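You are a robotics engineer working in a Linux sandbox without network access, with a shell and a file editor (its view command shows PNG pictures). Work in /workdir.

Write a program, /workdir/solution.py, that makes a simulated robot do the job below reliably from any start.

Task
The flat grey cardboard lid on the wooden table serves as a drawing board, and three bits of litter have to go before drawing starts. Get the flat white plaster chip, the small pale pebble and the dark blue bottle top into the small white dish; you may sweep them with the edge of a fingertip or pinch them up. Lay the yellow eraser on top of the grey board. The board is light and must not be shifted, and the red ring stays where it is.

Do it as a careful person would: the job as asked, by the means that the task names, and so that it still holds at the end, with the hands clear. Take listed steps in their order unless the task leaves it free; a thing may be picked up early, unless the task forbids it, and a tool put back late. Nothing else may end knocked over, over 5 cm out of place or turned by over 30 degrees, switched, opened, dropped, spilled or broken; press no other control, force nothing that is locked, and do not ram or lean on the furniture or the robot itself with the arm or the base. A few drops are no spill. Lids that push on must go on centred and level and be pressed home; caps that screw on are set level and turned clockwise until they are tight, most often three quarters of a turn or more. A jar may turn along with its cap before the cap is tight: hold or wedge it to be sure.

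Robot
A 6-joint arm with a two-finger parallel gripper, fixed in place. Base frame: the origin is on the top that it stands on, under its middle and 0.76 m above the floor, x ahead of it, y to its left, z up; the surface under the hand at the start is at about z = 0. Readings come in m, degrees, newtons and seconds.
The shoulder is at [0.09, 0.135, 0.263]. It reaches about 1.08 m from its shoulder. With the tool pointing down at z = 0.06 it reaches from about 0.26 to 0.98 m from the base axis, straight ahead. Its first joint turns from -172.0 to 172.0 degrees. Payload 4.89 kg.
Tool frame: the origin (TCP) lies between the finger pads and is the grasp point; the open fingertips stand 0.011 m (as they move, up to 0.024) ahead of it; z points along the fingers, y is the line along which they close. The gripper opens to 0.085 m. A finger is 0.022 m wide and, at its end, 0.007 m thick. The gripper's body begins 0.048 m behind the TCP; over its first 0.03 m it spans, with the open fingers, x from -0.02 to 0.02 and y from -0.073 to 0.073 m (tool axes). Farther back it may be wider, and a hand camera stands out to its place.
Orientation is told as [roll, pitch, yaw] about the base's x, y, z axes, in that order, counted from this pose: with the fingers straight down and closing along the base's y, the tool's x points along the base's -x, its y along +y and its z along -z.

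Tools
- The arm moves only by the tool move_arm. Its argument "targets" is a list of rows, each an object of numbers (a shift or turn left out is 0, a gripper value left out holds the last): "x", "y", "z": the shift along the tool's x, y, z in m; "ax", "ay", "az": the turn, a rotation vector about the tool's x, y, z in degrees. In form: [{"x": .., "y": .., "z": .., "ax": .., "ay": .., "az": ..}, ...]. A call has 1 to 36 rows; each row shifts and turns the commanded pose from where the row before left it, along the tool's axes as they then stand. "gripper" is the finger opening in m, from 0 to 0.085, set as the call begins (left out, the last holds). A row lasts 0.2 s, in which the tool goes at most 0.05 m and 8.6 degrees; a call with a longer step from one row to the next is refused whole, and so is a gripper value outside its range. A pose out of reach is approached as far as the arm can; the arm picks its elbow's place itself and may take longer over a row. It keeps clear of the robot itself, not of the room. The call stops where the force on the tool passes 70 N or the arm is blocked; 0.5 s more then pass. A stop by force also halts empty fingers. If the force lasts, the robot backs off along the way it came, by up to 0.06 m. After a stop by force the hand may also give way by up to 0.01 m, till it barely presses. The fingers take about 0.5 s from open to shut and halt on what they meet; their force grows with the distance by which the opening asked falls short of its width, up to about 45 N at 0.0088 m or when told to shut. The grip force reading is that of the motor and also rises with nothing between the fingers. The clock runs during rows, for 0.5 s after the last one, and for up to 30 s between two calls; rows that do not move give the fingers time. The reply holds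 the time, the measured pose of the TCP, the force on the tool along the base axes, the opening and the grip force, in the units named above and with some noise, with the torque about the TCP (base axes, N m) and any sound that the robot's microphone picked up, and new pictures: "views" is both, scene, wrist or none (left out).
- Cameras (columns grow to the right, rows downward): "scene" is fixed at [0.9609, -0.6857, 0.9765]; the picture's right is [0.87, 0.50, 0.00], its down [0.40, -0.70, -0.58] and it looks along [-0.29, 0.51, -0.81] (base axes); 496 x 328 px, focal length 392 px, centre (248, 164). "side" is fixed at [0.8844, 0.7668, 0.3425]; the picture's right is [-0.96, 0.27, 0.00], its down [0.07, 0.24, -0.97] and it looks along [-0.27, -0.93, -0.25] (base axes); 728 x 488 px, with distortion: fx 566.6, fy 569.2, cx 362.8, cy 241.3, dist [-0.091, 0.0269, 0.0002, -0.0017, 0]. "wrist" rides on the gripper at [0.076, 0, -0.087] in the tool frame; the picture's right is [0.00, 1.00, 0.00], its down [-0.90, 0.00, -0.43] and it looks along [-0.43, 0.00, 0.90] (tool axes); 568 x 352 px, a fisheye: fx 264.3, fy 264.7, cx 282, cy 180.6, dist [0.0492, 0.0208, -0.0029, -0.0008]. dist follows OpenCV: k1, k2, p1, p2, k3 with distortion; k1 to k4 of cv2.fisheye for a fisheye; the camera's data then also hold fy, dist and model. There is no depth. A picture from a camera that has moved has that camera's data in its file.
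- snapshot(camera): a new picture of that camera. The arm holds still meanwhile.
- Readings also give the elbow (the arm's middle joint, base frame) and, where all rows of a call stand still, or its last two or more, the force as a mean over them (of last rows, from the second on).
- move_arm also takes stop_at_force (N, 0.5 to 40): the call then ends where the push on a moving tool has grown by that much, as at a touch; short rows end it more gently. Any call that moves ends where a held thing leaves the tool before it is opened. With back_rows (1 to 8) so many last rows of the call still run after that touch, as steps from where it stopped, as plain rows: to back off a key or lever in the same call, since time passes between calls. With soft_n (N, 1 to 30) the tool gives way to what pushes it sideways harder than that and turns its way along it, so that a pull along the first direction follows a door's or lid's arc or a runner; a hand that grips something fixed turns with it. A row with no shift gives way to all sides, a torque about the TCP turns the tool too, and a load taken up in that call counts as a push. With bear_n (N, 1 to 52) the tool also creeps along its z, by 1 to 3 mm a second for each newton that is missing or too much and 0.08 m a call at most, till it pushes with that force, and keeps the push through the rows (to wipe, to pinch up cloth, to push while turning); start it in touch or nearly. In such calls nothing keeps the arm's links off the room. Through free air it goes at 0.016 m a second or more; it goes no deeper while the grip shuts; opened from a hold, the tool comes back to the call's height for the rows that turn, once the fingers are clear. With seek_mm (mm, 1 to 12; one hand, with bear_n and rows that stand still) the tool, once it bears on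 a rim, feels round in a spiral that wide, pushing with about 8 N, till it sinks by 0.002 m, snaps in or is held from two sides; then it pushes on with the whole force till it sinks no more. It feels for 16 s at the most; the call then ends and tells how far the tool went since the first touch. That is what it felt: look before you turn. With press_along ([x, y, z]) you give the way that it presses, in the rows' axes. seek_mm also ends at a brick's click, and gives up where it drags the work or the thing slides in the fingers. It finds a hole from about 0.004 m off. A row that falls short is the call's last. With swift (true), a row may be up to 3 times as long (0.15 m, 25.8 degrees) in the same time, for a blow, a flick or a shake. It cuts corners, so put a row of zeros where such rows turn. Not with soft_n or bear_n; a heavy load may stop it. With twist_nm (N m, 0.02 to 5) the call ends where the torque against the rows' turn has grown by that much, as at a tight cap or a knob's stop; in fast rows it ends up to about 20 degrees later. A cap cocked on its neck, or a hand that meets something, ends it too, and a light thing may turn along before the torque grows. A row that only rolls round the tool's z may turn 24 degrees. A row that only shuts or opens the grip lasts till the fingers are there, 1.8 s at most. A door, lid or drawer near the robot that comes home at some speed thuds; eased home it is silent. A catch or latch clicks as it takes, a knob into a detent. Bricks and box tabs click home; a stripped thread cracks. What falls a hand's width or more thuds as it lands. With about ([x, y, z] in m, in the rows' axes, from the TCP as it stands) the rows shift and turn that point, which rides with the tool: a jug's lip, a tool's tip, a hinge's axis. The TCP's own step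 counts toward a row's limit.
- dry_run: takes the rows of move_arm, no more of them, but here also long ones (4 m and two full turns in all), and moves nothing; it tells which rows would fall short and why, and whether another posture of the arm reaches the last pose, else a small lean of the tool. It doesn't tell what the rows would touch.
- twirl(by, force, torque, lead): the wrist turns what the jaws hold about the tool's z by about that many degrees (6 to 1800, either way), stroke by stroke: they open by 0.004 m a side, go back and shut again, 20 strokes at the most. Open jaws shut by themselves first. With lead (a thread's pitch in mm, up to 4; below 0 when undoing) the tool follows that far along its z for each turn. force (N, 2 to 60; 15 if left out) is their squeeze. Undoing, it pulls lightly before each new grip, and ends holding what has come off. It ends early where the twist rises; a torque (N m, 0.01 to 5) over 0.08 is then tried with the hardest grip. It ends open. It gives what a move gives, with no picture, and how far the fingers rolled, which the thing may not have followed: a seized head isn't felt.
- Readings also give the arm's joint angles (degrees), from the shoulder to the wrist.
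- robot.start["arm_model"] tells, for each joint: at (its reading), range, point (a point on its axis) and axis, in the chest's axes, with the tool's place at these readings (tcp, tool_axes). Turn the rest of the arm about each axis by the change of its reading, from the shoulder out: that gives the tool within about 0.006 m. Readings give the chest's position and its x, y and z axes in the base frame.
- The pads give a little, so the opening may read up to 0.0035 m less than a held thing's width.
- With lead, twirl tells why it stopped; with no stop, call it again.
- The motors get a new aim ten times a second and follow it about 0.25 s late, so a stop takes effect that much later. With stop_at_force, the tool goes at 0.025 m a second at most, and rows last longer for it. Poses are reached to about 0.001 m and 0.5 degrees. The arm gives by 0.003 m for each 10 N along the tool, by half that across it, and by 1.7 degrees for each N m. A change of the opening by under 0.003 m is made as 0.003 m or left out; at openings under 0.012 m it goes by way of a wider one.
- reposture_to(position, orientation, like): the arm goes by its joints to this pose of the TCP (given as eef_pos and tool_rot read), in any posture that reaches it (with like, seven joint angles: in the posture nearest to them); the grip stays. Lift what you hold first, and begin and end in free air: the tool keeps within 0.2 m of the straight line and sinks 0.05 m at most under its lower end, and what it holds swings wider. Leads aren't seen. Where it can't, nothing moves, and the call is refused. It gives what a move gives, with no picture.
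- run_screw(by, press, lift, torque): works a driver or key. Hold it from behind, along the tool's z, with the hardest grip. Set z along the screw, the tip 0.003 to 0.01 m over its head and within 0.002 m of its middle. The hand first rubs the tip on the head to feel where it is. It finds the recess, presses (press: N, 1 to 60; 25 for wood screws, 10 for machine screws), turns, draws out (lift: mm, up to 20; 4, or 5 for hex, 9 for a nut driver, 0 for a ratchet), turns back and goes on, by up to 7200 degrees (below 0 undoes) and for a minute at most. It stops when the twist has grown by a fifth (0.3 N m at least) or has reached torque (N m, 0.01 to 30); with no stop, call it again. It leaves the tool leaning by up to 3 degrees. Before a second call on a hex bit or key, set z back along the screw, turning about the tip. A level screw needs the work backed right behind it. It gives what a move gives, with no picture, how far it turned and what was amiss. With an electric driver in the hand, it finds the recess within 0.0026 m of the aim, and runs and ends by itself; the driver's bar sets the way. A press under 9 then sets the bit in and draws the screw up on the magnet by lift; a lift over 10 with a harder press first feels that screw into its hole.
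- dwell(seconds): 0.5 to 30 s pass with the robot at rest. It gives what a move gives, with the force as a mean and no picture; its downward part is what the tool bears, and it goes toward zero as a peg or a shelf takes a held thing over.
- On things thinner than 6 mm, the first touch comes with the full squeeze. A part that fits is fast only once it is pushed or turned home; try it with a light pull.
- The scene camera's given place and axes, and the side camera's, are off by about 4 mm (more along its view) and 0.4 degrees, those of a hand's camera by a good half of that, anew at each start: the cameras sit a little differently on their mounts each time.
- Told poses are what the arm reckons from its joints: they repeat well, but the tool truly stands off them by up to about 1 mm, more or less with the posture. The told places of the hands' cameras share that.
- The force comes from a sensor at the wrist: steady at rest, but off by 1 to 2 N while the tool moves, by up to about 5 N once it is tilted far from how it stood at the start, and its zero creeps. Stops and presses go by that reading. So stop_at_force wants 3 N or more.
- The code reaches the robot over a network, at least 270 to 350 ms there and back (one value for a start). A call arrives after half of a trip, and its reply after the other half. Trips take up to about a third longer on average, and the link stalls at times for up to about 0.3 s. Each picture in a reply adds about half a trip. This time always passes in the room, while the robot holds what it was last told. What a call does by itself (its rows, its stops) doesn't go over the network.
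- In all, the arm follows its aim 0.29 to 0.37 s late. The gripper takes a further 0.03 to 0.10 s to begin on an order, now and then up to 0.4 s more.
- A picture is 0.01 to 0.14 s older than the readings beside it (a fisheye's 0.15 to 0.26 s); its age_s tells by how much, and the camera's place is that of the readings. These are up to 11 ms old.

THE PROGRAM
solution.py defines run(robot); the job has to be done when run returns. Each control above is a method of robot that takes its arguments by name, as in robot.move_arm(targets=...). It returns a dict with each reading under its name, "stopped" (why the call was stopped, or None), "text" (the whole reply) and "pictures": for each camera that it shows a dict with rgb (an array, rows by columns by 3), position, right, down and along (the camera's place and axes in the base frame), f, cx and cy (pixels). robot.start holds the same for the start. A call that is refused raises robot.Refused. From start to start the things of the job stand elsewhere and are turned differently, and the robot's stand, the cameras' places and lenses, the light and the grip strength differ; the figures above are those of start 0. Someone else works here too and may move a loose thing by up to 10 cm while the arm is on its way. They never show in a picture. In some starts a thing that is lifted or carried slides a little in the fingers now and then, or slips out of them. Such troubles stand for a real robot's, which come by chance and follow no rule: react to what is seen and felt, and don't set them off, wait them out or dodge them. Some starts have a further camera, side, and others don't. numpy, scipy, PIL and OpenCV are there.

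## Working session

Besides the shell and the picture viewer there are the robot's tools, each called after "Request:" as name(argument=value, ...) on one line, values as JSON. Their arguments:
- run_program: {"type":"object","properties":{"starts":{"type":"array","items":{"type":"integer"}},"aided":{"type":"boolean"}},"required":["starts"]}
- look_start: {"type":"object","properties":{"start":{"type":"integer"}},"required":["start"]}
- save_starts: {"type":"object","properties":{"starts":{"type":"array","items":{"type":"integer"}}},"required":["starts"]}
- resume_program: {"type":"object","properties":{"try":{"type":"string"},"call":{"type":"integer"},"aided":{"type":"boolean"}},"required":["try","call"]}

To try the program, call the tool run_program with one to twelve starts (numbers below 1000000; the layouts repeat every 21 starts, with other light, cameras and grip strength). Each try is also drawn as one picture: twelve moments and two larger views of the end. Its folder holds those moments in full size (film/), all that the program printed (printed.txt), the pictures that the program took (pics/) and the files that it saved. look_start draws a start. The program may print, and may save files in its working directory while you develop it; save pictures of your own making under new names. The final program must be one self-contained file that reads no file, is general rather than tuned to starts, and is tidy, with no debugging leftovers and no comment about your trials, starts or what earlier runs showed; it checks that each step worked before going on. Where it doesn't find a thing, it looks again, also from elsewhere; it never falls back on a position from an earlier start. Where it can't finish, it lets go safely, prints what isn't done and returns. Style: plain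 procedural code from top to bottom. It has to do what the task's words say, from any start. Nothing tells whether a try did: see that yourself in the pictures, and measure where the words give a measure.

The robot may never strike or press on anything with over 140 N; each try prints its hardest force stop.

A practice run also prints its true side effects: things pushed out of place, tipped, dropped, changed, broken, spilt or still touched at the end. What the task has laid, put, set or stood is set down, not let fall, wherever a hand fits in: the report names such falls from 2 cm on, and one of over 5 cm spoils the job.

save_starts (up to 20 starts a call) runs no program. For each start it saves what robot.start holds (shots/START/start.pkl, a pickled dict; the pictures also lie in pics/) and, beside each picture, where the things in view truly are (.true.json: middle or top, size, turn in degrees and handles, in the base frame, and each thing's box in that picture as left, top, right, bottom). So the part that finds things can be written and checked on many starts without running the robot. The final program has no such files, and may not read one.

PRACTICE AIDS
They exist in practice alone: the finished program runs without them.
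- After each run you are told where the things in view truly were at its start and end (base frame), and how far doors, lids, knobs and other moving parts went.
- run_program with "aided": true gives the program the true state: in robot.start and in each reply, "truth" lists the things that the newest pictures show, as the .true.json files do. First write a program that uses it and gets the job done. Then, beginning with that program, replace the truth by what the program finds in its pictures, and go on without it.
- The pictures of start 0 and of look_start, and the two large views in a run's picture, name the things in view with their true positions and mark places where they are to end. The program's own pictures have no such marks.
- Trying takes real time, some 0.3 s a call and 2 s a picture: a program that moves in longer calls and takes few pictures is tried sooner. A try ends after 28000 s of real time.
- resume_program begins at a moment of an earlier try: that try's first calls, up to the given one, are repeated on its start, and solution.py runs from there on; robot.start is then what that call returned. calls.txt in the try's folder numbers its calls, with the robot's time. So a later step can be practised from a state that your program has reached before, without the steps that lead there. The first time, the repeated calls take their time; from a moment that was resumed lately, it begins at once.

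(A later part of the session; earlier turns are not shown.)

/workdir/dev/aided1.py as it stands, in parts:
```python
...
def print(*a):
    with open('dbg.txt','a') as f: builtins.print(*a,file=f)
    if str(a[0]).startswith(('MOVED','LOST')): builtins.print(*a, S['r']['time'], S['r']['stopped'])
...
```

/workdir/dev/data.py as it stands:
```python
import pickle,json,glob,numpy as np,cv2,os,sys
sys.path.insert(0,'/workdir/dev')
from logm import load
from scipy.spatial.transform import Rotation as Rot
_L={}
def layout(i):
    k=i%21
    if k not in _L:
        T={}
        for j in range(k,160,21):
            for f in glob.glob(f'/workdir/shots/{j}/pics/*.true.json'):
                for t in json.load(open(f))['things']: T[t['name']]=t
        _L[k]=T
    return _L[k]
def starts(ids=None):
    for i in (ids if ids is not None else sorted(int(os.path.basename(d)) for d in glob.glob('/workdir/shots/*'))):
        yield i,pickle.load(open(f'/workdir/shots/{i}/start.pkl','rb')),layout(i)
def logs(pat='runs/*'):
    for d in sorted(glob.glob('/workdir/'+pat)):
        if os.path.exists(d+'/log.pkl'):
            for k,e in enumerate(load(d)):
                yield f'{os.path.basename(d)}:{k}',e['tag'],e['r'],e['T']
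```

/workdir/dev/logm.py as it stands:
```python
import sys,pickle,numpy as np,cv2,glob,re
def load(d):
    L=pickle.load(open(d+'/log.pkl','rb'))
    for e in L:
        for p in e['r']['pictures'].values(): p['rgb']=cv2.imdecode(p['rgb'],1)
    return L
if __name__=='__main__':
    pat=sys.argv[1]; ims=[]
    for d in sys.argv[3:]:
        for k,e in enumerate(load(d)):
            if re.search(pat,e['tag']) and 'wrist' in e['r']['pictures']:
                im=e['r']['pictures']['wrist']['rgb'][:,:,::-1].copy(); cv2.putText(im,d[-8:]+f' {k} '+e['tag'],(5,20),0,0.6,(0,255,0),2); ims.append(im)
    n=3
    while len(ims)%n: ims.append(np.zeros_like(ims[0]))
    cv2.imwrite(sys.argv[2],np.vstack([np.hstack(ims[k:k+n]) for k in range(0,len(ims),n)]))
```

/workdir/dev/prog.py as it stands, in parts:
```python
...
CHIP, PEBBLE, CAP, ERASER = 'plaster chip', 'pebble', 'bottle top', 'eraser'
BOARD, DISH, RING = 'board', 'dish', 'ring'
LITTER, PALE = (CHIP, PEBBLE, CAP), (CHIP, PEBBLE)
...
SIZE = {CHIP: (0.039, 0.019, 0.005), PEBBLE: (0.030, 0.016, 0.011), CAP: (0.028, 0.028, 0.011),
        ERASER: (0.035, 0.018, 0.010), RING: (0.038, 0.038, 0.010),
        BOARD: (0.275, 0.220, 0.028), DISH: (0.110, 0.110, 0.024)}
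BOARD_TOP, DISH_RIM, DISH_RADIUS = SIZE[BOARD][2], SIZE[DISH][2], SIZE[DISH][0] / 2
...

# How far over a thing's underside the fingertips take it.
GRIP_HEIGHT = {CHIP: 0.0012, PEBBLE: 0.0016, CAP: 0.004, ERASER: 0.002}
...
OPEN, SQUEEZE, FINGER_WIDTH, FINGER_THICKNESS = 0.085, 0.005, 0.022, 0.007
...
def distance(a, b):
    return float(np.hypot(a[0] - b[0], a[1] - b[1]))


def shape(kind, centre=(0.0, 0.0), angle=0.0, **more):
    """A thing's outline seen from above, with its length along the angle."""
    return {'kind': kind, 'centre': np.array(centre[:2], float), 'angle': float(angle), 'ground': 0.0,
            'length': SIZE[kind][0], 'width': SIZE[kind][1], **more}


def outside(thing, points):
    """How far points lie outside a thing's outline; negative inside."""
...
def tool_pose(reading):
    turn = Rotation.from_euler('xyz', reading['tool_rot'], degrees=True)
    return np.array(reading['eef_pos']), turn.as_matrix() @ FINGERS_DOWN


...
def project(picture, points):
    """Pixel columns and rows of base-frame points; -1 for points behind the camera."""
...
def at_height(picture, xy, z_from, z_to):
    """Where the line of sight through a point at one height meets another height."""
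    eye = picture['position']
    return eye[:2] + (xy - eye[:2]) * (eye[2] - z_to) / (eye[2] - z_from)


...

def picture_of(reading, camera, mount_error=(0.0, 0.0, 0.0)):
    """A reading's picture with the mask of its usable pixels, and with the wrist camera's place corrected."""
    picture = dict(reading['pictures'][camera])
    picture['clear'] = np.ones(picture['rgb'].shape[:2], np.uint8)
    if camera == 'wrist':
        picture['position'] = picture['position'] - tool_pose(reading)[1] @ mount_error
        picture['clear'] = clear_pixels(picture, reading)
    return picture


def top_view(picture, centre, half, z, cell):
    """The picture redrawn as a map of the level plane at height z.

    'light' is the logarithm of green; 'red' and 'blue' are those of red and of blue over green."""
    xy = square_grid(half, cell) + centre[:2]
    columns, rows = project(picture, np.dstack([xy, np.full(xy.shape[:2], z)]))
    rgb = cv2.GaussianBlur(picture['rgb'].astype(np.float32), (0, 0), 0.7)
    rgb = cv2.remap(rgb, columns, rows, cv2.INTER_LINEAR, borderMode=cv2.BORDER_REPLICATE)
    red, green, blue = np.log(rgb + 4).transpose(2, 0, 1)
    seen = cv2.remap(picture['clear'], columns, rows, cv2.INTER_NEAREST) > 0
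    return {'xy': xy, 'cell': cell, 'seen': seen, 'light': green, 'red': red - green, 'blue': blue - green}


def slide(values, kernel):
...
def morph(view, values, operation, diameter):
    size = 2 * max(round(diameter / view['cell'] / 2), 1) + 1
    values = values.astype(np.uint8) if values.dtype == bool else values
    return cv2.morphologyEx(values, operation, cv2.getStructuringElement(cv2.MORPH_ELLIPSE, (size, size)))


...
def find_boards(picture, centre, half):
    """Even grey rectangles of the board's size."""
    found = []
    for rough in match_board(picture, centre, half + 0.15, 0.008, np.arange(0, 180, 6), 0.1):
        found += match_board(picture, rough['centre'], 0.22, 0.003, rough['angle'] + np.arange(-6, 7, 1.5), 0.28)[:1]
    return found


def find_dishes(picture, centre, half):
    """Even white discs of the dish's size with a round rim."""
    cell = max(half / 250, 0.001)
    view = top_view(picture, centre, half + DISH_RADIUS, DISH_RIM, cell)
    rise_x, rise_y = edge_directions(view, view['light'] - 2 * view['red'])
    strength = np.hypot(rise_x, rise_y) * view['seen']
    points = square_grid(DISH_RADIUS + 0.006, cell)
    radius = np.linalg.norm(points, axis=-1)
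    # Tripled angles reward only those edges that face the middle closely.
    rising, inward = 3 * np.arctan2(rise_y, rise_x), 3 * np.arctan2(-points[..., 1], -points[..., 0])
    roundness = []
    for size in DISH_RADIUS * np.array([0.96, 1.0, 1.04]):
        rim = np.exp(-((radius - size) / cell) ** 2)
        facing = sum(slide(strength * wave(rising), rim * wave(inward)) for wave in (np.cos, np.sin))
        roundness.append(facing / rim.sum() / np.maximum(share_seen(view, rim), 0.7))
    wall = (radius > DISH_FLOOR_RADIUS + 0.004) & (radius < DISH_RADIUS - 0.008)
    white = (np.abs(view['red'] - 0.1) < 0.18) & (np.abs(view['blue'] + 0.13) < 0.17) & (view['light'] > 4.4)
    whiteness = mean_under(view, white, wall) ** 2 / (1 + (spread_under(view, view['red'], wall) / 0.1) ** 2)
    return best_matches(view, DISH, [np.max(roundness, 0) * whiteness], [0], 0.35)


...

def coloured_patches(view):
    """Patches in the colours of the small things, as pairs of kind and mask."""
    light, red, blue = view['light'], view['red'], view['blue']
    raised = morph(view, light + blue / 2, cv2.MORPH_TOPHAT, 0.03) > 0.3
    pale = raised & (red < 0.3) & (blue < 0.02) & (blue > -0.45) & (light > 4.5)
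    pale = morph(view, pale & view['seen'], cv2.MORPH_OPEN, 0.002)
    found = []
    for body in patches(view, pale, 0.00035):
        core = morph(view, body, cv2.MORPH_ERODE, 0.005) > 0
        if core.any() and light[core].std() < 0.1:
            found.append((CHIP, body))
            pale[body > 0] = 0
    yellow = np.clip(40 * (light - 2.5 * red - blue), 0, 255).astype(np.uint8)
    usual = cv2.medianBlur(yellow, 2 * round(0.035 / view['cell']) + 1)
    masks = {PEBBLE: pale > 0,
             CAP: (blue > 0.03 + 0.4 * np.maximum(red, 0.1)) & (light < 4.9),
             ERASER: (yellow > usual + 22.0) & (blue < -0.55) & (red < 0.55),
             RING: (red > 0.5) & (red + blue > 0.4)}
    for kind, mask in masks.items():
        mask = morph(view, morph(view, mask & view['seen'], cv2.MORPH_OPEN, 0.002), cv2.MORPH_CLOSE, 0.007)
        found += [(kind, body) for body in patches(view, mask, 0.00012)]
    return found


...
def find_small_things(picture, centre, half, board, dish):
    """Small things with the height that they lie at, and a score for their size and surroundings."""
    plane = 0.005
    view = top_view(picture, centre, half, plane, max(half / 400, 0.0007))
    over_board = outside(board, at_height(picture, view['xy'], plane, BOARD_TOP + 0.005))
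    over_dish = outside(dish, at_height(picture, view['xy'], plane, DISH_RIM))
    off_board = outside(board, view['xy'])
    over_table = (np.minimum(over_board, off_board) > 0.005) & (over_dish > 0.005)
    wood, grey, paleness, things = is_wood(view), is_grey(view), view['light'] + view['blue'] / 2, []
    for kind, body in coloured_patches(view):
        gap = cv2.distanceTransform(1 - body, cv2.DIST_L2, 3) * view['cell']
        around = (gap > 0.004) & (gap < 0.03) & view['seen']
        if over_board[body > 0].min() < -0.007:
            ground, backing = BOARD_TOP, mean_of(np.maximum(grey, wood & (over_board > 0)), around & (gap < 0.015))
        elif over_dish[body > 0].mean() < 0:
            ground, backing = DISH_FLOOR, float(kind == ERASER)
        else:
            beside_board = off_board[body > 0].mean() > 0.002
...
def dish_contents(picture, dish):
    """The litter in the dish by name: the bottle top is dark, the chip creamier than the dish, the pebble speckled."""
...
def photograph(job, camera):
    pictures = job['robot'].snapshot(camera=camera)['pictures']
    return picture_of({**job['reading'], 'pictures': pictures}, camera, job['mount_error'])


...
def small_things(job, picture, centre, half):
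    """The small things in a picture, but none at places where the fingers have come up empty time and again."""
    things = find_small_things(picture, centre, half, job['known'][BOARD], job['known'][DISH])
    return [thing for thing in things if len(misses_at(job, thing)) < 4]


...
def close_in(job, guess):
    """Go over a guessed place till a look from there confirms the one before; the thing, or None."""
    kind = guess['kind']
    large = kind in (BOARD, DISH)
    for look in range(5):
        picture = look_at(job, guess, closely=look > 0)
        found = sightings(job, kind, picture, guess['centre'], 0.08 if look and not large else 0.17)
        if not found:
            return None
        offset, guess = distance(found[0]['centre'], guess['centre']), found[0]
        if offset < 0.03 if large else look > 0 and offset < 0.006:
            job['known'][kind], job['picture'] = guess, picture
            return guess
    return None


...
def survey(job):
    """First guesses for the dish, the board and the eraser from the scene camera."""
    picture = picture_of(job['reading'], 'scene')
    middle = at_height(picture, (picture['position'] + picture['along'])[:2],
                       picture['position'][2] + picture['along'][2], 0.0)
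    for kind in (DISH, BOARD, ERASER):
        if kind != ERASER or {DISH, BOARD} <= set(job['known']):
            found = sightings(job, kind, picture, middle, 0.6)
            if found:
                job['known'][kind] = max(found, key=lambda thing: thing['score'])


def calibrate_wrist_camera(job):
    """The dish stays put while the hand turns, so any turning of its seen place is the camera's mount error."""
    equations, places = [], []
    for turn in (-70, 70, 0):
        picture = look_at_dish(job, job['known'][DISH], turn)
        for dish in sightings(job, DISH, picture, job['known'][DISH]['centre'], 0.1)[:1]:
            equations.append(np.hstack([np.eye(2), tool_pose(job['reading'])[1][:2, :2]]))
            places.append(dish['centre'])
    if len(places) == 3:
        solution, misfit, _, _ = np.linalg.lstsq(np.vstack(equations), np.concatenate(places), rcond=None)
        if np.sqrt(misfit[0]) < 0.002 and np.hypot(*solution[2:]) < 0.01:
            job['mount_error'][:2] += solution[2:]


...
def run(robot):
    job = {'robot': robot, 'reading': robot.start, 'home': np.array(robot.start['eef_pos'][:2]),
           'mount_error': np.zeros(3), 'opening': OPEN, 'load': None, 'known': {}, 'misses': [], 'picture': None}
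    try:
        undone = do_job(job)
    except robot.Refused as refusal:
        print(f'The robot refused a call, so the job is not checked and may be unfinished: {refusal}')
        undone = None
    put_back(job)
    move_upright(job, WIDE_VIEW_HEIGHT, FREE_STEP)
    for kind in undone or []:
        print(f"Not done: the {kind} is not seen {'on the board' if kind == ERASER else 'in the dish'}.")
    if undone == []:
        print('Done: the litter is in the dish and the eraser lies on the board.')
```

```bash
cd /workdir/dev && python - <<'E'
s=open('prog.py').read()
def rep(a,b):
    global s
    assert s.count(a)==1,(s.count(a),a)
    s=s.replace(a,b)
rep('''# How far over a thing's underside''','''# Red, green and blue of the dish and the board in neutral light; the cameras are balanced by them.
COLOUR = {DISH: (200, 194, 186), BOARD: (107, 96, 96)}

# How far over a thing's underside''')
rep('''def picture_of(reading, camera, mount_error=(0.0, 0.0, 0.0)):
    """A reading's picture with the mask of its usable pixels, and with the wrist camera's place corrected."""
    picture = dict(reading['pictures'][camera])
    picture['clear'] = np.ones(picture['rgb'].shape[:2], np.uint8)
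    if camera == 'wrist':
        picture['position'] = picture['position'] - tool_pose(reading)[1] @ mount_error
''','''def picture_of(job, reading, camera):
    """A reading's picture with its camera's colour gains, its usable pixels and the wrist camera's true place."""
    picture = dict(reading['pictures'][camera], gains=job['gains'][camera])
    picture['clear'] = np.ones(picture['rgb'].shape[:2], np.uint8)
    if camera == 'wrist':
        picture['position'] = picture['position'] - tool_pose(reading)[1] @ job['mount_error']
''')
rep('''cv2.GaussianBlur(picture['rgb'].astype(np.float32), (0, 0), 0.7)''','''cv2.GaussianBlur((picture['rgb'] * picture['gains']).astype(np.float32), (0, 0), 0.7)''')
rep('''    return {'xy': xy, 'cell': cell, 'seen': seen, 'light': green, 'red': red - green, 'blue': blue - green}

''','''    return {'xy': xy, 'cell': cell, 'seen': seen, 'rgb': rgb, 'light': green, 'red': red - green, 'blue': blue - green}


def balance_colours(picture, thing):
    """Set the gains that all pictures of a camera share so that the dish or the board shows in its true colour."""
    view = top_view(picture, thing['centre'], thing['length'] / 2, SIZE[thing['kind']][2], 0.003)
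    face = view['seen'] & (outside(thing, view['xy']) < -0.015)
    if face.any():
        picture['gains'] *= COLOUR[thing['kind']] / np.median(view['rgb'][face], axis=0)

''')
rep('''    return picture_of({**job['reading'], 'pictures': pictures}, camera, job['mount_error'])''','''    return picture_of(job, {**job['reading'], 'pictures': pictures}, camera)''')
rep('''    picture = picture_of(job['reading'], 'scene')''','''    picture = picture_of(job, job['reading'], 'scene')''')
rep('''                job['known'][kind] = max(found, key=lambda thing: thing['score'])
''','''                job['known'][kind] = max(found, key=lambda thing: thing['score'])
                if kind in COLOUR:
                    balance_colours(picture, job['known'][kind])
''')
rep('''        return None
    things = sorted(small_things(job, job['picture'], board['centre'], 0.2)''','''        return None
    balance_colours(job['picture'], board)
    things = sorted(small_things(job, job['picture'], board['centre'], 0.2)''')
rep('''    calibrate_wrist_camera(job)
    if look_over''','''    balance_colours(job['picture'], job['known'][DISH])
    calibrate_wrist_camera(job)
    if look_over''')
rep('''           'mount_error': np.zeros(3), 'opening': OPEN, 'load': None, 'known': {}, 'misses': [], 'picture': None}''','''           'mount_error': np.zeros(3), 'gains': {'scene': np.ones(3), 'wrist': np.ones(3)},
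           'opening': OPEN, 'load': None, 'known': {}, 'misses': [], 'picture': None}''')
rep('''    white = (np.abs(view['red'] - 0.1) < 0.18) & (np.abs(view['blue'] + 0.13) < 0.17) & (view['light'] > 4.4)''','''    white = (np.abs(view['red'] - 0.07) < 0.21) & (np.abs(view['blue'] + 0.1) < 0.2) & (view['light'] > 4.4)''')
open('prog.py','w').write(s)
E
cat > t_aug.py <<'E'
"""Replay logged pictures through the finders, with made-up casts. usage: t_aug.py balance light red blue [noise blur]"""
from data import *
from prog import *
import prog
cv2.setNumThreads(1)
np.set_printoptions(precision=3,suppress=True,linewidth=220)
bal=int(sys.argv[1]); L,Rr,B=map(float,sys.argv[2:5]); noise,blur=(list(map(float,sys.argv[5:7]))+[0,0])[:2]
pat=os.environ.get('PAT','015_*,021_*,020_*,012_*,013_*,014_*'); rng=np.random.default_rng(0)
if not bal: prog.balance_colours=balance_colours=lambda *a:None
def aug(r,cam):
    p=dict(r['pictures'][cam]); x=p['rgb'].astype(np.float32)*np.exp([L+Rr,L,L+B])
    if blur: x=cv2.GaussianBlur(x,(0,0),blur)
    if noise: x=x+noise*rng.normal(size=x.shape[:2])[...,None]+0.4*noise*rng.normal(size=x.shape)
    p['rgb']=np.clip(x+.5,0,255).astype(np.uint8); return {**r,'pictures':{cam:p}}
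S={};seen=set()
def note(k,ok,id,*v): S.setdefault(k,[]).append((ok,id,v))
for d in [d for q in pat.split(',') for d in sorted(glob.glob('/workdir/runs/'+q))]:
    i=int(d.split('start')[1])
    if i in seen or not os.path.exists(d+'/log.pkl'): continue
    seen.add(i); Lg=load(d); T0=layout(i)
    job={'gains':{'scene':np.ones(3),'wrist':np.ones(3)},'mount_error':np.zeros(3),'known':{},'misses':[],'reading':aug(Lg[0]['r'],'scene')}
    survey(job)
    for k,n in((DISH,'trinket dish'),(BOARD,'shoe box lid'),(ERASER,ERASER)): note('scene '+k,k in job['known'] and distance(job['known'][k]['centre'],T0[n]['centre'])<0.04,i)
    first=True;nb=0
    for e in Lg[1:]:
        if 'wrist' not in e['r']['pictures'] or not e['T'] or 'search' in e['tag']: continue
        T={**T0,**e['T']}; last=e['tag'].split('/')[-1]; id=f"{d[14:17]}_{i}:{e['n']}"; c=np.array(e['r']['eef_pos'])
        if e['mount'] is not None: job['mount_error']=e['mount']
        p=picture_of(job,aug(e['r'],'wrist'),'wrist'); b=shape(BOARD,T['shoe box lid']['centre'],T['shoe box lid']['yaw']); di=shape(DISH,T['trinket dish']['centre'])
        def small(grp,want,centre,half):
            th=find_small_things(p,centre,half,b,di)
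            for n in want:
                t=T[n]; u,v=project(p,np.array(t['centre'],float))
                if not(20<u<548 and 15<v<337 and p['clear'][int(v)-12:int(v)+12,int(u)-12:int(u)+12].all()) or distance(t['centre'],di['centre'])<0.07 or distance(t['centre'],centre)>half-.03: continue
                m=[x for x in th if distance(x['centre'],t['centre'])<0.015 and x['kind']==n]
                note(f"{grp} {n} {'B' if t['centre'][2]>.025 else 'T'}",bool(m),id,*([m[0]['score'],1000*distance(m[0]['centre'],t['centre'])] if m else []))
            fp=[x for x in th if x['ground']==BOARD_TOP and x['kind']!=RING and all(distance(x['centre'],T[n]['centre'])>0.025 for n in(*LITTER,ERASER))]
            note('no false thing on board',not fp,id)
        if last=='close_in dish':
            if distance(c,di['centre'])>0.1: continue
            f=[x for x in find_dishes(p,di['centre'],0.1) if distance(x['centre'],di['centre'])<0.015]; note('dish first' if first else 'dish',bool(f),id,*([f[0]['score']] if f else []))
            if f and first: balance_colours(p,f[0]); first=False
            if f and 'look_into' in e['tag']:
                cs=dish_contents(p,f[0])
                for n in LITTER: note(('in dish ' if distance(T[n]['centre'],di['centre'])<0.04 else 'not in dish ')+n,(n in cs)==(distance(T[n]['centre'],di['centre'])<0.04),id)
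        elif last=='close_in board' and nb<2:
            nb+=1
            f=[x for x in find_boards(p,b['centre'],0.1) if distance(x['centre'],b['centre'])<0.02]; note('board',bool(f),id,*([f[0]['score']] if f else []))
            if f: balance_colours(p,f[0])
            small('wide',[n for n in(*LITTER,ERASER) if T[n]['centre'][2]>.025],b['centre'],0.2)
        elif last.startswith('close_in') and last[9:] in(*LITTER,ERASER): small('close',[last[9:]],c[:2],0.12)
print('==',sys.argv[1:],len(seen),'starts')
for k in sorted(S):
    bad=[id for ok,id,v in S[k] if not ok]; v=np.array([v for ok,id,v in S[k] if v])
    print(f'{k:28s} {len(bad):3d}/{len(S[k]):3d}',(np.percentile(v[:,0],[0,5,50]) if len(v) else ''),(np.percentile(v[:,1],[50,100]).round(1) if len(v) and v.shape[1]>1 else ''),bad[:6])
E
time (python t_aug.py 0 0 0 0 > a0.txt & python t_aug.py 1 0 0 0 > a1.txt; wait); cat a0.txt a1.txt
```

```text
== ['0', '0', '0', '0'] 47 starts
board                          0/ 94 [0.592 0.665 0.741]  []
close bottle top B             0/106 [0.673 0.794 0.918] [1.8 4.5] []
close bottle top T             2/ 48 [0.314 0.559 0.995] [1.9 6. ] ['021_512:100', '021_512:110']
close eraser B                 7/ 13 [0.838 0.85  0.908] [1.6 3.1] ['021_515:198', '021_515:200', '020_501:138', '020_504:138', '020_504:140', '013_27:176']
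close eraser T                 0/139 [0.548 0.835 0.995] [1.6 7.3] []
close pebble B                 0/ 96 [0.644 0.677 0.896] [1.7 3.7] []
close pebble T                 0/ 69 [0.603 0.761 0.937] [1.7 6.6] []
close plaster chip B           2/104 [0.72  0.816 0.972] [2.5 6. ] ['021_503:28', '021_503:30']
close plaster chip T           8/ 64 [0.658 0.976 0.998] [2.2 4.8] ['013_23:27', '013_23:39', '013_23:186', '013_23:198', '013_28:27', '013_28:37']
dish                           0/436 [0.693 0.774 0.896]  []
dish first                     0/ 47 [0.731 0.755 0.9  ]  []
in dish bottle top             0/107   []
in dish pebble                 0/146   []
in dish plaster chip           2/189   ['020_506:118', '020_506:156']
no false thing on board        3/755   ['015_204:34', '015_204:52', '020_508:84']
not in dish bottle top         0/101   []
not in dish pebble             0/ 62   []
not in dish plaster chip       0/ 19   []
scene board                    0/ 47   []
scene dish                     0/ 47   []
scene eraser                   0/ 47   []
wide bottle top B              0/ 56 [0.788 0.867 0.98 ] [1.3 3.6] []
wide pebble B                  1/ 53 [0.58  0.691 0.885] [1.8 4.7] ['020_501:10']
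wide plaster chip B            0/ 47 [0.78  0.875 0.966] [2.5 6.9] []
== ['1', '0', '0', '0'] 47 starts
board                          0/ 94 [0.649 0.694 0.762]  []
close bottle top B             0/106 [0.8   0.872 0.946] [1.8 4.5] []
close bottle top T             0/ 48 [0.302 0.387 0.994] [1.8 5.6] []
close eraser B                 7/ 13 [0.901 0.904 0.926] [1.5 2.9] ['021_515:198', '021_515:200', '020_501:138', '020_504:138', '020_504:140', '013_27:176']
close eraser T                 0/139 [0.548 0.828 0.995] [1.6 7.1] []
close pebble B                 2/ 96 [0.69  0.763 0.916] [1.7 3.7] ['021_512:50', '013_29:71']
close pebble T                 0/ 69 [0.549 0.722 0.924] [1.9 6.6] []
close plaster chip B           1/104 [0.745 0.967 0.993] [2.5 6. ] ['021_503:28']
close plaster chip T           8/ 64 [0.821 0.979 0.998] [2.4 4.8] ['013_23:27', '013_23:39', '013_23:186', '013_23:198', '013_28:27', '013_28:37']
dish                           0/436 [0.693 0.774 0.896]  []
dish first                     0/ 47 [0.731 0.755 0.9  ]  []
in dish bottle top             0/107   []
in dish pebble                 0/146   []
in dish plaster chip           2/189   ['020_506:118', '020_506:156']
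no false thing on board        3/755   ['015_204:34', '015_204:52', '020_508:84']
not in dish bottle top         0/101   []
not in dish pebble             0/ 62   []
not in dish plaster chip       0/ 19   []
scene board                    0/ 47   []
scene dish                     0/ 47   []
scene eraser                   0/ 47   []
wide bottle top B              0/ 56 [0.974 0.983 0.993] [1.4 3.2] []
wide pebble B                  0/ 53 [0.581 0.735 0.905] [1.9 4.7] []
wide plaster chip B            0/ 47 [0.951 0.967 0.989] [2.5 6.9] []
real	4m19.280s
user	8m23.745s
sys	0m6.217s
```

```bash
cd /workdir/dev && cat > t_case.py <<'E'
from data import *
from prog import *
np.set_printoptions(precision=3,suppress=True,linewidth=220)
ims=[]
for spec in sys.argv[1:]:
    rs,n=spec.split(':'); run,i=rs.split('_'); Lg=load(f'/workdir/runs/{run}_start{i}'); T0=layout(int(i))
    job={'gains':{'scene':np.ones(3),'wrist':np.ones(3)},'mount_error':np.zeros(3)}; nb=0
    for e in Lg[1:]:
        if 'wrist' not in e['r']['pictures']: continue
        T={**T0,**e['T']}; b=shape(BOARD,T['shoe box lid']['centre'],T['shoe box lid']['yaw']); di=shape(DISH,T['trinket dish']['centre'])
        if e['mount'] is not None: job['mount_error']=e['mount']
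        p=picture_of(job,e['r'],'wrist')
        if e['tag'].endswith('close_in board') and nb<2: nb+=1; balance_colours(p,b)
        if e['n']==int(n):
            k=e['tag'].split('close_in ')[-1]; c=np.array(e['r']['eef_pos'][:2]); print(spec,e['tag'],T[k]['centre'],T[k].get('tilt'),p['gains'],'out',outside(b,T[k]['centre']))
            for x in find_small_things(p,c,0.12,b,di): print('    ',x['kind'],x['centre'],x['ground'],round(x['length'],3),round(x['width'],3),round(x['score'],2))
            im=p['rgb'][:,:,::-1].copy(); cv2.putText(im,spec,(40,20),0,0.6,(0,255,0),2); ims.append(im)
while len(ims)%3: ims.append(ims[0]*0)
cv2.imwrite('m1.png',np.vstack([np.hstack(ims[k:k+3]) for k in range(0,len(ims),3)]))
E
python t_case.py 021_515:198 020_501:138 020_504:140 013_27:176 021_512:50 013_29:71 021_503:28 013_23:27 015_204:34
```

```text
021_515:198 lay_eraser/close_in eraser [0.497, 0.124, 0.049] 0 [0.781 0.8   0.826] out 0.035389579981056504
     eraser [0.479 0.148] 0.0 0.04 0.021 0.99
020_501:138 lay_eraser/close_in eraser [0.442, -0.202, 0.05] 0 [1.11  1.088 1.053] out 0.0003321586826166706
     eraser [ 0.44  -0.165] 0.0 0.038 0.022 1.0
020_504:140 lay_eraser/close_in eraser [0.783, -0.214, 0.051] 0 [1.177 1.14  1.122] out 0.07760895831624767
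     eraser [ 0.8   -0.191] 0.0 0.039 0.02 0.99
013_27:176 lay_eraser/close_in eraser [0.477, -0.127, 0.049] 1 [1.014 1.034 1.037] out 0.06465537495307723
     eraser [ 0.473 -0.162] 0.0 0.038 0.02 1.0
021_512:50 clear_away pebble/close_in pebble [0.311, -0.287, 0.032] 19 [0.737 0.743 0.736] out -0.05840646200644721
013_29:71 clear_away pebble/close_in pebble [0.311, -0.287, 0.032] 19 [0.794 0.798 0.777] out -0.05840646200644721
021_503:28 clear_away plaster chip/close_in plaster chip [0.577, -0.384, 0.031] 0 [0.844 0.855 0.849] out -0.003607058384564682
     pebble [ 0.499 -0.377] 0.028 0.026 0.015 0.88
     pebble [ 0.578 -0.385] 0.028 0.046 0.022 0.54
013_23:27 clear_away plaster chip/close_in plaster chip [0.493, -0.37, 0.009] 90 [0.946 0.96  0.962] out 0.06408574218757533
     pebble [ 0.497 -0.373] 0.0 0.041 0.015 0.77
015_204:34 clear_away pebble/close_in pebble [0.48, -0.499, 0.032] 19 [0.896 0.899 0.955] out -0.058193535611105185
     pebble [ 0.481 -0.497] 0.028 0.025 0.015 0.83
     pebble [ 0.398 -0.583] 0.028 0.026 0.009 0.42
     bottle top [ 0.38  -0.479] 0.028 0.03 0.014 0.35
```

View /workdir/dev/m1.png

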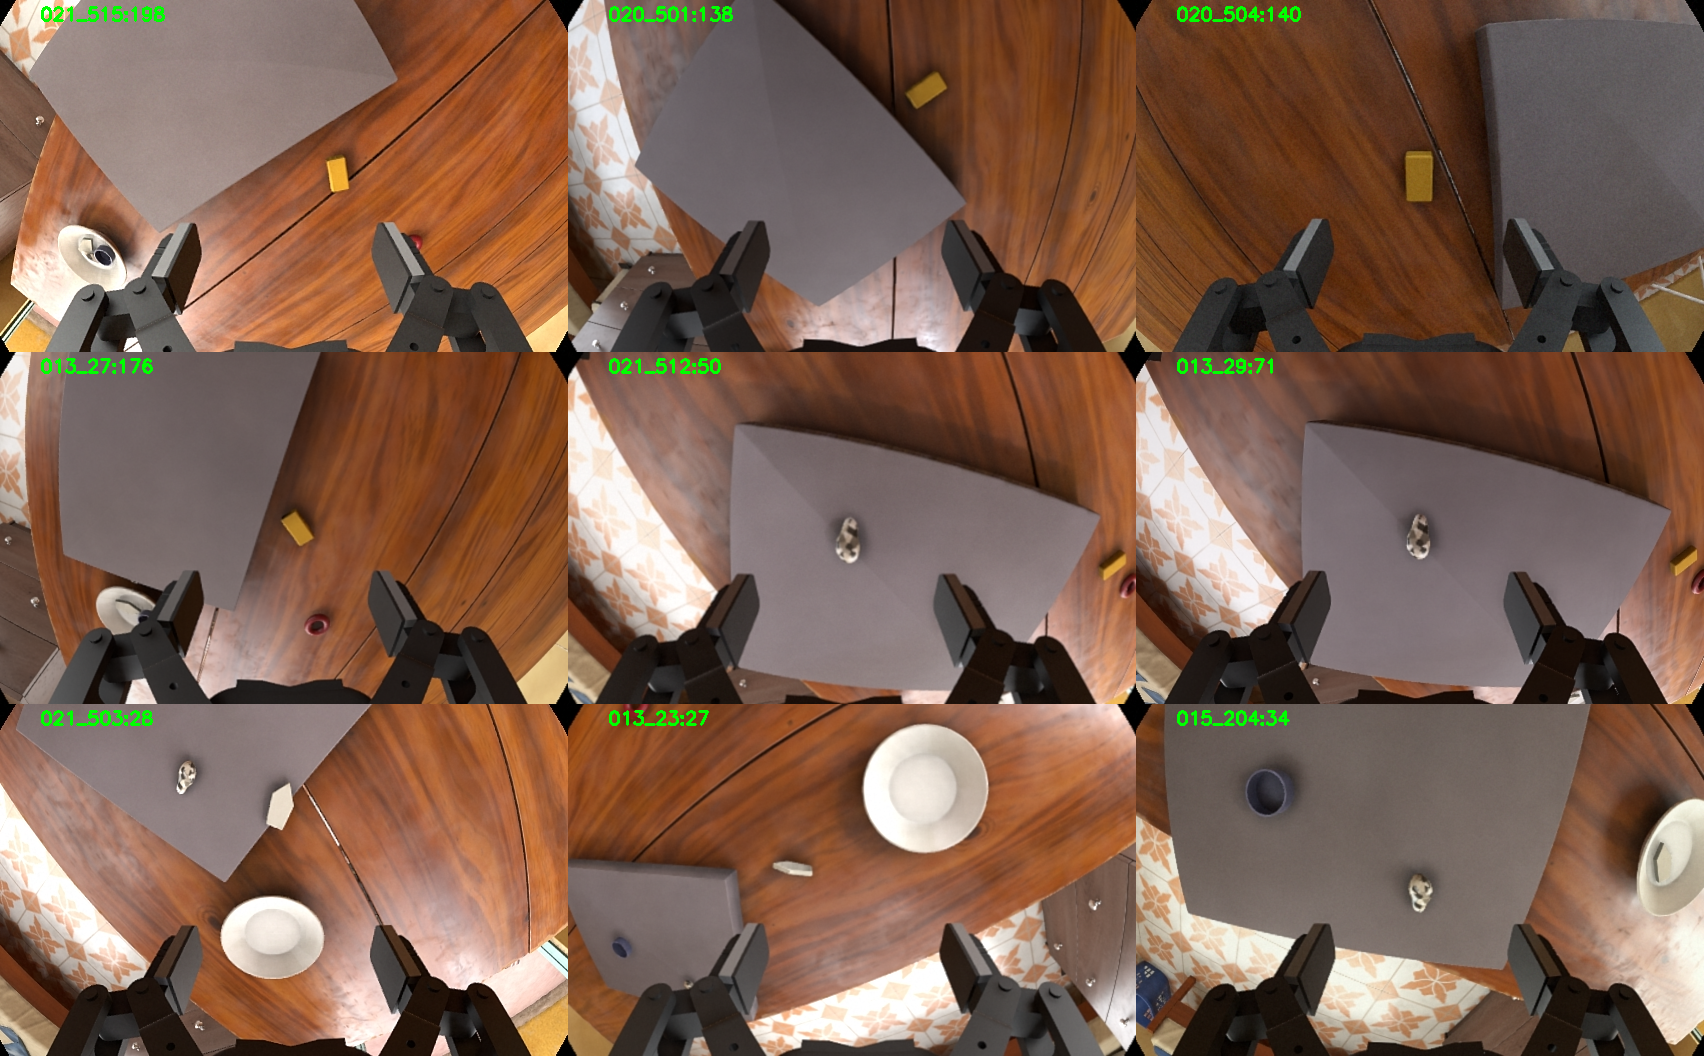

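```bash
cd /workdir/dev && cat > t_pale.py <<'E'
from data import *
from prog import *
np.set_printoptions(precision=2,suppress=True,linewidth=220)
A=[];seen=set();ims=[]
for d in [d for q in '015_*,021_*,020_*,012_*,013_*,014_*,019_*'.split(',') for d in sorted(glob.glob('/workdir/runs/'+q))]:
    i=int(d.split('start')[1])
    if i in seen or not os.path.exists(d+'/log.pkl'): continue
    seen.add(i); Lg=load(d); T0=layout(i)
    job={'gains':{'scene':np.ones(3),'wrist':np.ones(3)},'mount_error':np.zeros(3)}; gd=gb=None
    for e in Lg[1:]:
        if 'wrist' not in e['r']['pictures'] or not e['T']: continue
        T={**T0,**e['T']}; b=shape(BOARD,T['shoe box lid']['centre'],T['shoe box lid']['yaw']); di=shape(DISH,T['trinket dish']['centre'])
        if e['mount'] is not None: job['mount_error']=e['mount']
        job['gains']['wrist'][:]=1
        p=picture_of(job,e['r'],'wrist'); last=e['tag'].split('/')[-1]
        if last=='close_in dish' and gd is None: balance_colours(p,di); gd=np.log(p['gains'][1])
        elif last=='close_in board' and gb is None: balance_colours(p,b); gb=np.log(p['gains'][1]); G=p['gains']/p['gains'][1]
        elif last=='close_in pebble' and T[PEBBLE]['tilt']==19 and abs(T[PEBBLE]['centre'][2]-.032)<.002:
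            p['gains'][:]=G
            v=top_view(p,np.array(T[PEBBLE]['centre']),0.04,0.034,0.0007); g=outside(shape(PEBBLE,T[PEBBLE]['centre'],T[PEBBLE]['yaw']+90),v['xy'])
            if v['seen'][g<0].all(): A.append([i,e['n'],gd,gb,*np.percentile(v['light'][g<0],[50,75,90]),np.median(v['light'][(g>0.008)&(g<0.02)])])
A=np.array(A); print(len(A))
for name,g in (('raw',0*A[:,2]),('dish',A[:,2]),('board',A[:,3]),('half board',A[:,3]/2),('mean',A[:,2:4].mean(1))):
    x=A[:,5]+g; y=A[:,7]+g; print(name,'pebble p75',np.percentile(x,[0,5,50,100]),x.std().round(3),'board near',np.percentile(y,[0,5,50,100]),y.std().round(3))
print('contrast',np.percentile(A[:,4:7]-A[:,7:8],[0,5,50,100],axis=0).T)
print(A[np.argsort(A[:,5]-A[:,7])[:8]])
E
python t_pale.py
```

```text
125
raw pebble p75 [4.54 4.77 4.99 5.29] 0.136 board near [4.26 4.38 4.65 4.93] 0.141
dish pebble p75 [4.68 4.79 4.98 5.27] 0.124 board near [4.37 4.41 4.62 4.89] 0.13
board pebble p75 [4.66 4.77 4.97 5.17] 0.11 board near [4.45 4.48 4.61 4.78] 0.077
half board pebble p75 [4.64 4.82 4.98 5.21] 0.107 board near [4.36 4.45 4.62 4.82] 0.095
mean pebble p75 [4.76 4.82 4.98 5.22] 0.1 board near [4.43 4.48 4.62 4.84] 0.087
contrast [[-0.13 -0.06  0.07  0.22]
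 [ 0.17  0.22  0.38  0.45]
 [ 0.39  0.43  0.55  0.68]]
[[ 29.    86.     0.    -0.22   4.68   4.98   5.2    4.81]
 [501.    50.     0.16   0.17   4.47   4.76   5.02   4.55]
 [504.    50.     0.23   0.2    4.32   4.56   4.83   4.35]
 [ 29.    71.     0.    -0.22   4.55   4.88   5.08   4.67]
 [407.    58.     0.11  -0.19   4.67   4.92   5.12   4.71]
 [ 18.    34.     0.03  -0.09   4.63   4.9    5.12   4.69]
 [ 29.    84.     0.    -0.22   4.72   5.02   5.23   4.8 ]
 [ 18.    32.     0.03  -0.09   4.66   4.95   5.15   4.72]]
```

```bash
cd /workdir/dev && cat > t_pale2.py <<'E'
from data import *
from prog import *
np.set_printoptions(precision=2,suppress=True,linewidth=220)
V=[];seen=set()
for d in [d for q in '015_*,021_*,020_*,012_*,013_*,014_*,019_*'.split(',') for d in sorted(glob.glob('/workdir/runs/'+q))]:
    i=int(d.split('start')[1])
    if i in seen or not os.path.exists(d+'/log.pkl'): continue
    seen.add(i); Lg=load(d); T0=layout(i)
    job={'gains':{'scene':np.ones(3),'wrist':np.ones(3)},'mount_error':np.zeros(3)}; nb=0
    for e in Lg[1:]:
        if 'wrist' not in e['r']['pictures'] or not e['T']: continue
        T={**T0,**e['T']}; b=shape(BOARD,T['shoe box lid']['centre'],T['shoe box lid']['yaw'])
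        if e['mount'] is not None: job['mount_error']=e['mount']
        p=picture_of(job,e['r'],'wrist'); last=e['tag'].split('/')[-1]
        if last=='close_in board' and not nb: balance_colours(p,b)
        if (last=='close_in pebble' or (last=='close_in board' and not nb)) and T[PEBBLE]['tilt']==19 and abs(T[PEBBLE]['centre'][2]-.032)<.002:
            c=at_height(p,np.array(T[PEBBLE]['centre'][:2]),0.034,0.005); v=top_view(p,c,0.045,0.005,0.0007)
            if v['seen'][30:-30,30:-30].all(): V.append((f"{i}:{e['n']}",v))
        nb+=last=='close_in board'
pickle.dump(V,open('pebv.pkl','wb'))
E
python t_pale2.py; cat > t_pale3.py <<'E'
from data import *
from prog import *
V=pickle.load(open('pebv.pkl','rb')); R=[]
for id,v in V:
    light,red,blue=v['light'],v['red'],v['blue']; th=morph(v,light+blue/2,cv2.MORPH_TOPHAT,0.03)
    pale=(th>0.3)&(red<0.3)&(blue<0.02)&(blue>-0.45)&(light>4.5); pale=morph(v,pale,cv2.MORPH_OPEN,0.002)
    bs=[b for k,b in coloured_patches(v) if k in PALE]; body=max(bs,key=np.sum) if bs else pale*0
    R.append((body.sum()*.49,id,np.vstack([v['rgb'][:,:,::-1].clip(0,255)]+[np.dstack([x]*3) for x in(np.clip(th*400,0,255),np.clip(128+blue*600,0,255),pale*255,body*255)]).astype(np.uint8)))
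R.sort(key=lambda r:r[0]); print(len(R),[(round(r[0]),r[1]) for r in R[:12]],np.percentile([r[0] for r in R],[10,50,90]))
cv2.imwrite('m1.png',np.hstack([r[2] for r in R[:10]+R[-2:]]))
E
python t_pale3.py
```

```text
178 [(216, '512:50'), (255, '26:10'), (278, '404:10'), (279, '509:10'), (280, '21:10'), (280, '210:10'), (284, '403:10'), (293, '504:48'), (298, '23:10'), (304, '508:10'), (305, '504:10'), (307, '20:10')] [330.358 383.915 464.52 ]
```

View /workdir/dev/m1.png

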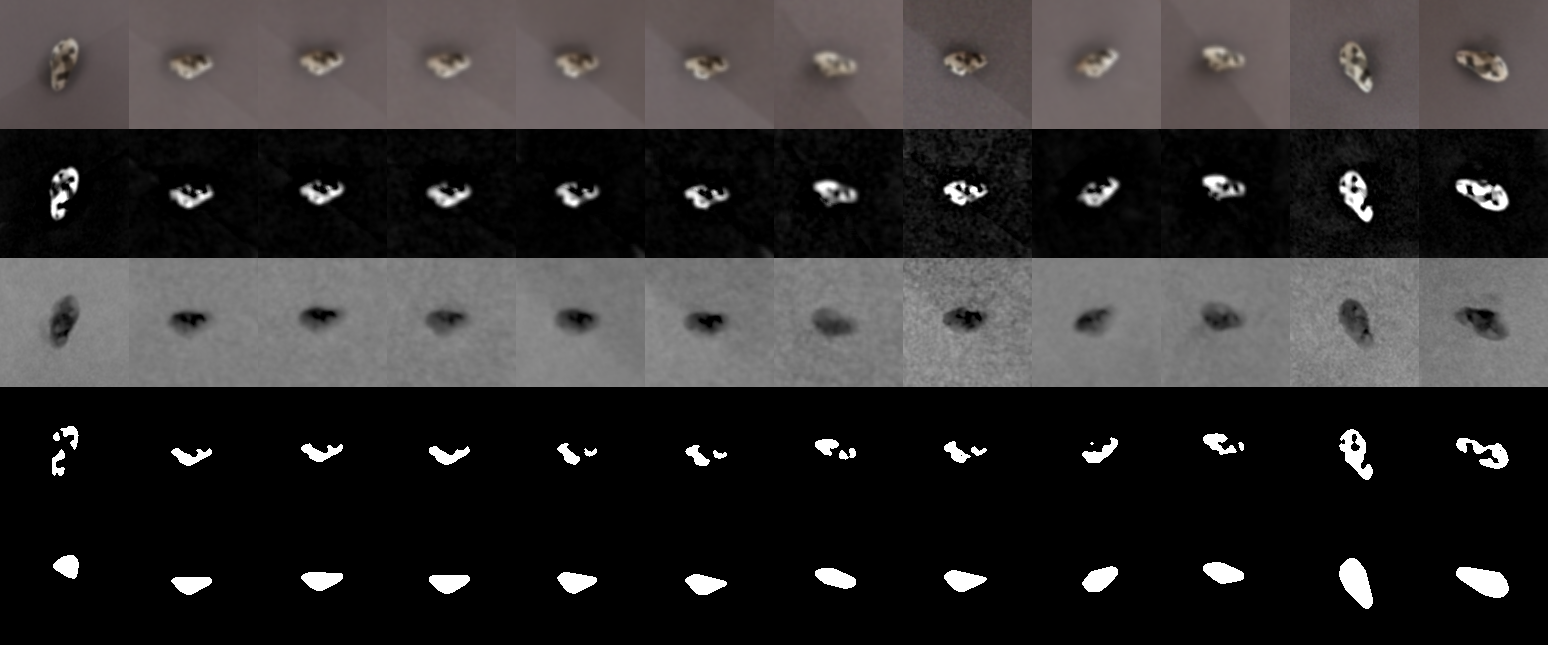

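```bash
cd /workdir/dev && python - <<'E'
s=open('prog.py').read()
def rep(a,b):
    global s
    assert s.count(a)==1,(s.count(a),a)
    s=s.replace(a,b)
rep('''def coloured_patches(view):
''','''def coloured_patches(view, on_board):
''')
rep('''    pale = morph(view, pale & view['seen'], cv2.MORPH_OPEN, 0.002)
    found = []
''','''    pale = morph(view, pale & view['seen'], cv2.MORPH_OPEN, 0.002)
    # Against the grey board, even the pebble's dark speckles show by their slight yellow.
    pebble = (pale > 0) | (on_board & (blue < -0.08) & (morph(view, blue < -0.5, cv2.MORPH_DILATE, 0.016) == 0))
    found = []
''')
rep('''            pale[body > 0] = 0
''','''            pebble[morph(view, body, cv2.MORPH_DILATE, 0.005) > 0] = False
''')
rep('''masks = {PEBBLE: pale > 0,''','''masks = {PEBBLE: pebble,''')
rep('''in coloured_patches(view):''','''in coloured_patches(view, over_board < -0.008):''')
open('prog.py','w').write(s)
s=open('t_aug.py').read()
s=s.replace("if not(20<u<548","if t['centre'][2]>.04 or not(20<u<548").replace("and x['kind']==n]","and (x['kind']==n or (n==CHIP and x['kind']==PEBBLE and (t.get('tilt',0)>30 or outside(b,t['centre'])>-.01)))]")
s=s.replace("if not bal:","if bal==2:\n    _b=balance_colours\n    def balance_colours(p,t): _b(p,t); p['gains']/=p['gains'][1]**0.5\n    prog.balance_colours=balance_colours\nif not bal:")
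open('t_aug.py','w').write(s)
E
time (python t_aug.py 1 0 0 0 > a1.txt & python t_aug.py 1 -0.25 -0.07 0.07 2 0.7 > a2.txt; wait); cat a1.txt a2.txt
```

```text
== ['1', '0', '0', '0'] 47 starts
board                          0/ 94 [0.649 0.694 0.762]  []
close bottle top B             0/106 [0.8   0.872 0.946] [1.8 4.5] []
close bottle top T             0/ 48 [0.302 0.387 0.994] [1.8 5.6] []
close eraser B                 0/  6 [0.901 0.904 0.926] [1.5 2.9] []
close eraser T                 0/139 [0.548 0.828 0.995] [1.6 7.1] []
close pebble B                 0/ 96 [0.855 0.891 0.962] [1.8 3.6] []
close pebble T                 0/ 69 [0.549 0.722 0.924] [1.9 6.6] []
close plaster chip B           0/104 [0.539 0.966 0.993] [2.4 6. ] []
close plaster chip T           2/ 64 [0.769 0.798 0.998] [2.4 5.1] ['013_28:220', '013_28:230']
dish                           0/436 [0.693 0.774 0.896]  []
dish first                     0/ 47 [0.731 0.755 0.9  ]  []
in dish bottle top             0/107   []
in dish pebble                 0/146   []
in dish plaster chip           2/189   ['020_506:118', '020_506:156']
no false thing on board        3/755   ['015_204:34', '015_204:52', '020_508:84']
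not in dish bottle top         0/101   []
not in dish pebble             0/ 62   []
not in dish plaster chip       0/ 19   []
scene board                    0/ 47   []
scene dish                     0/ 47   []
scene eraser                   0/ 47   []
wide bottle top B              0/ 56 [0.974 0.983 0.993] [1.4 3.2] []
wide pebble B                  0/ 53 [0.844 0.891 0.964] [1.8 3.8] []
wide plaster chip B            0/ 47 [0.951 0.967 0.989] [2.5 6.9] []
== ['1', '-0.25', '-0.07', '0.07', '2', '0.7'] 47 starts
board                          0/ 94 [0.652 0.689 0.755]  []
close bottle top B             0/106 [0.803 0.867 0.939] [1.8 4.6] []
close bottle top T             0/ 48 [0.311 0.401 0.993] [1.8 5.8] []
close eraser B                 0/  6 [0.897 0.9   0.914] [1.7 2.9] []
close eraser T                 0/139 [0.55  0.832 0.994] [1.6 7.2] []
close pebble B                 0/ 96 [0.864 0.894 0.966] [1.7 3.7] []
close pebble T                 0/ 69 [0.541 0.648 0.912] [1.9 6.6] []
close plaster chip B           0/104 [0.613 0.964 0.992] [2.4 6.1] []
close plaster chip T           2/ 64 [0.763 0.799 0.998] [2.4 5.2] ['013_28:220', '013_28:230']
dish                           0/436 [0.689 0.773 0.895]  []
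dish first                     0/ 47 [0.728 0.755 0.897]  []
in dish bottle top             0/107   []
in dish pebble                 0/146   []
in dish plaster chip           2/189   ['020_506:118', '020_506:156']
no false thing on board        3/755   ['015_204:34', '015_204:52', '020_508:84']
not in dish bottle top         0/101   []
not in dish pebble             0/ 62   []
not in dish plaster chip       0/ 19   []
scene board                    0/ 47   []
scene dish                     0/ 47   []
scene eraser                   0/ 47   []
wide bottle top B              0/ 56 [0.967 0.98  0.993] [1.3 3.3] []
wide pebble B                  0/ 53 [0.803 0.87  0.961] [1.8 3.9] []
wide plaster chip B            0/ 47 [0.943 0.946 0.984] [2.5 6.8] []
real	5m14.250s
user	9m30.344s
sys	0m6.438s
```

```bash
cd /workdir/dev && time (python t_aug.py 1 0.2 0.09 -0.08 > a1.txt & python t_aug.py 1 -0.1 0.07 0.07 > a2.txt; wait); grep -v ' 0/' a1.txt a2.txt
```

```text
a1.txt:== ['1', '0.2', '0.09', '-0.08'] 47 starts
a1.txt:board                         12/ 94 [0.321 0.497 0.745]  ['021_505:10', '021_505:120', '021_512:10', '021_512:108', '021_515:10', '021_515:80']
a1.txt:close bottle top B            12/106 [0.797 0.863 0.946] [1.8 4.5] ['021_505:84', '021_505:86', '021_512:84', '021_512:86', '021_515:144', '021_515:146']
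a1.txt:close bottle top T             2/ 48 [0.306 0.542 0.994] [1.8 5.5] ['021_512:100', '021_512:110']
a1.txt:close pebble B                10/ 96 [0.526 0.748 0.961] [1.8 4.5] ['021_505:48', '021_505:50', '021_512:48', '021_512:50', '021_515:48', '021_515:50']
a1.txt:close plaster chip B          13/104 [0.53  0.872 0.992] [2.4 6. ] ['021_505:12', '021_505:14', '021_512:12', '021_512:14', '021_515:12', '021_515:14']
a1.txt:close plaster chip T           2/ 64 [0.781 0.816 0.997] [2.4 4.8] ['013_28:220', '013_28:230']
a1.txt:dish                          11/436 [0.362 0.526 0.713]  ['015_206:42', '021_505:62', '021_505:82', '013_30:25', '013_30:37', '013_30:45']
a1.txt:in dish plaster chip          15/185   ['015_200:50', '015_200:70', '015_200:92', '021_503:46', '021_512:102', '021_512:136']
a1.txt:no false thing on board        1/755   ['015_204:52']
a1.txt:not in dish plaster chip       6/ 19   ['020_510:84', '020_510:120', '020_510:122', '020_510:132', '020_510:228', '013_23:232']
a1.txt:scene board                    1/ 47   [23]
a1.txt:scene eraser                   1/ 47   [23]
a1.txt:wide bottle top B              8/ 56 [0.974 0.984 0.992] [1.4 3.3] ['021_505:10', '021_512:10', '021_515:10', '021_515:80', '020_508:10', '013_23:10']
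a1.txt:wide pebble B                  5/ 53 [0.509 0.862 0.962] [1.8 3.9] ['021_505:10', '021_512:10', '021_515:10', '020_508:10', '013_25:10']
a1.txt:wide plaster chip B            5/ 47 [0.539 0.961 0.987] [2.5 6.9] ['021_505:10', '021_512:10', '021_515:10', '020_508:10', '013_25:10']
a2.txt:== ['1', '-0.1', '0.07', '0.07'] 47 starts
a2.txt:close plaster chip T           2/ 64 [0.769 0.798 0.998] [2.4 5.1] ['013_28:220', '013_28:230']
a2.txt:in dish plaster chip           2/189   ['020_506:118', '020_506:156']
a2.txt:no false thing on board        3/755   ['015_204:34', '015_204:52', '020_508:84']
real	4m55.267s
user	9m20.893s
sys	0m6.327s
```

```bash
cd /workdir/dev && time (python t_aug.py 1 0.1 -0.08 -0.08 > a1.txt & python t_aug.py 1 -0.45 0 0 2 0 > a2.txt; wait); grep -v ' 0/' a1.txt a2.txt
```

```text
a1.txt:== ['1', '0.1', '-0.08', '-0.08'] 47 starts
a1.txt:close plaster chip T           2/ 64 [0.779 0.798 0.998] [2.4 5.1] ['013_28:220', '013_28:230']
a1.txt:in dish plaster chip           3/189   ['021_512:102', '020_506:118', '020_506:156']
a1.txt:no false thing on board        2/755   ['015_204:52', '020_508:84']
a2.txt:== ['1', '-0.45', '0', '0', '2', '0'] 47 starts
a2.txt:close plaster chip T           2/ 64 [0.771 0.798 0.998] [2.4 5.1] ['013_28:220', '013_28:230']
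a2.txt:in dish plaster chip           2/189   ['020_506:118', '020_506:156']
a2.txt:no false thing on board        3/755   ['015_204:34', '015_204:52', '020_508:84']
a2.txt:scene board                    2/ 47   [210, 518]
a2.txt:scene dish                     2/ 47   [210, 518]
a2.txt:scene eraser                   2/ 47   [210, 518]
real	5m1.354s
user	9m30.811s
sys	0m6.564s
```

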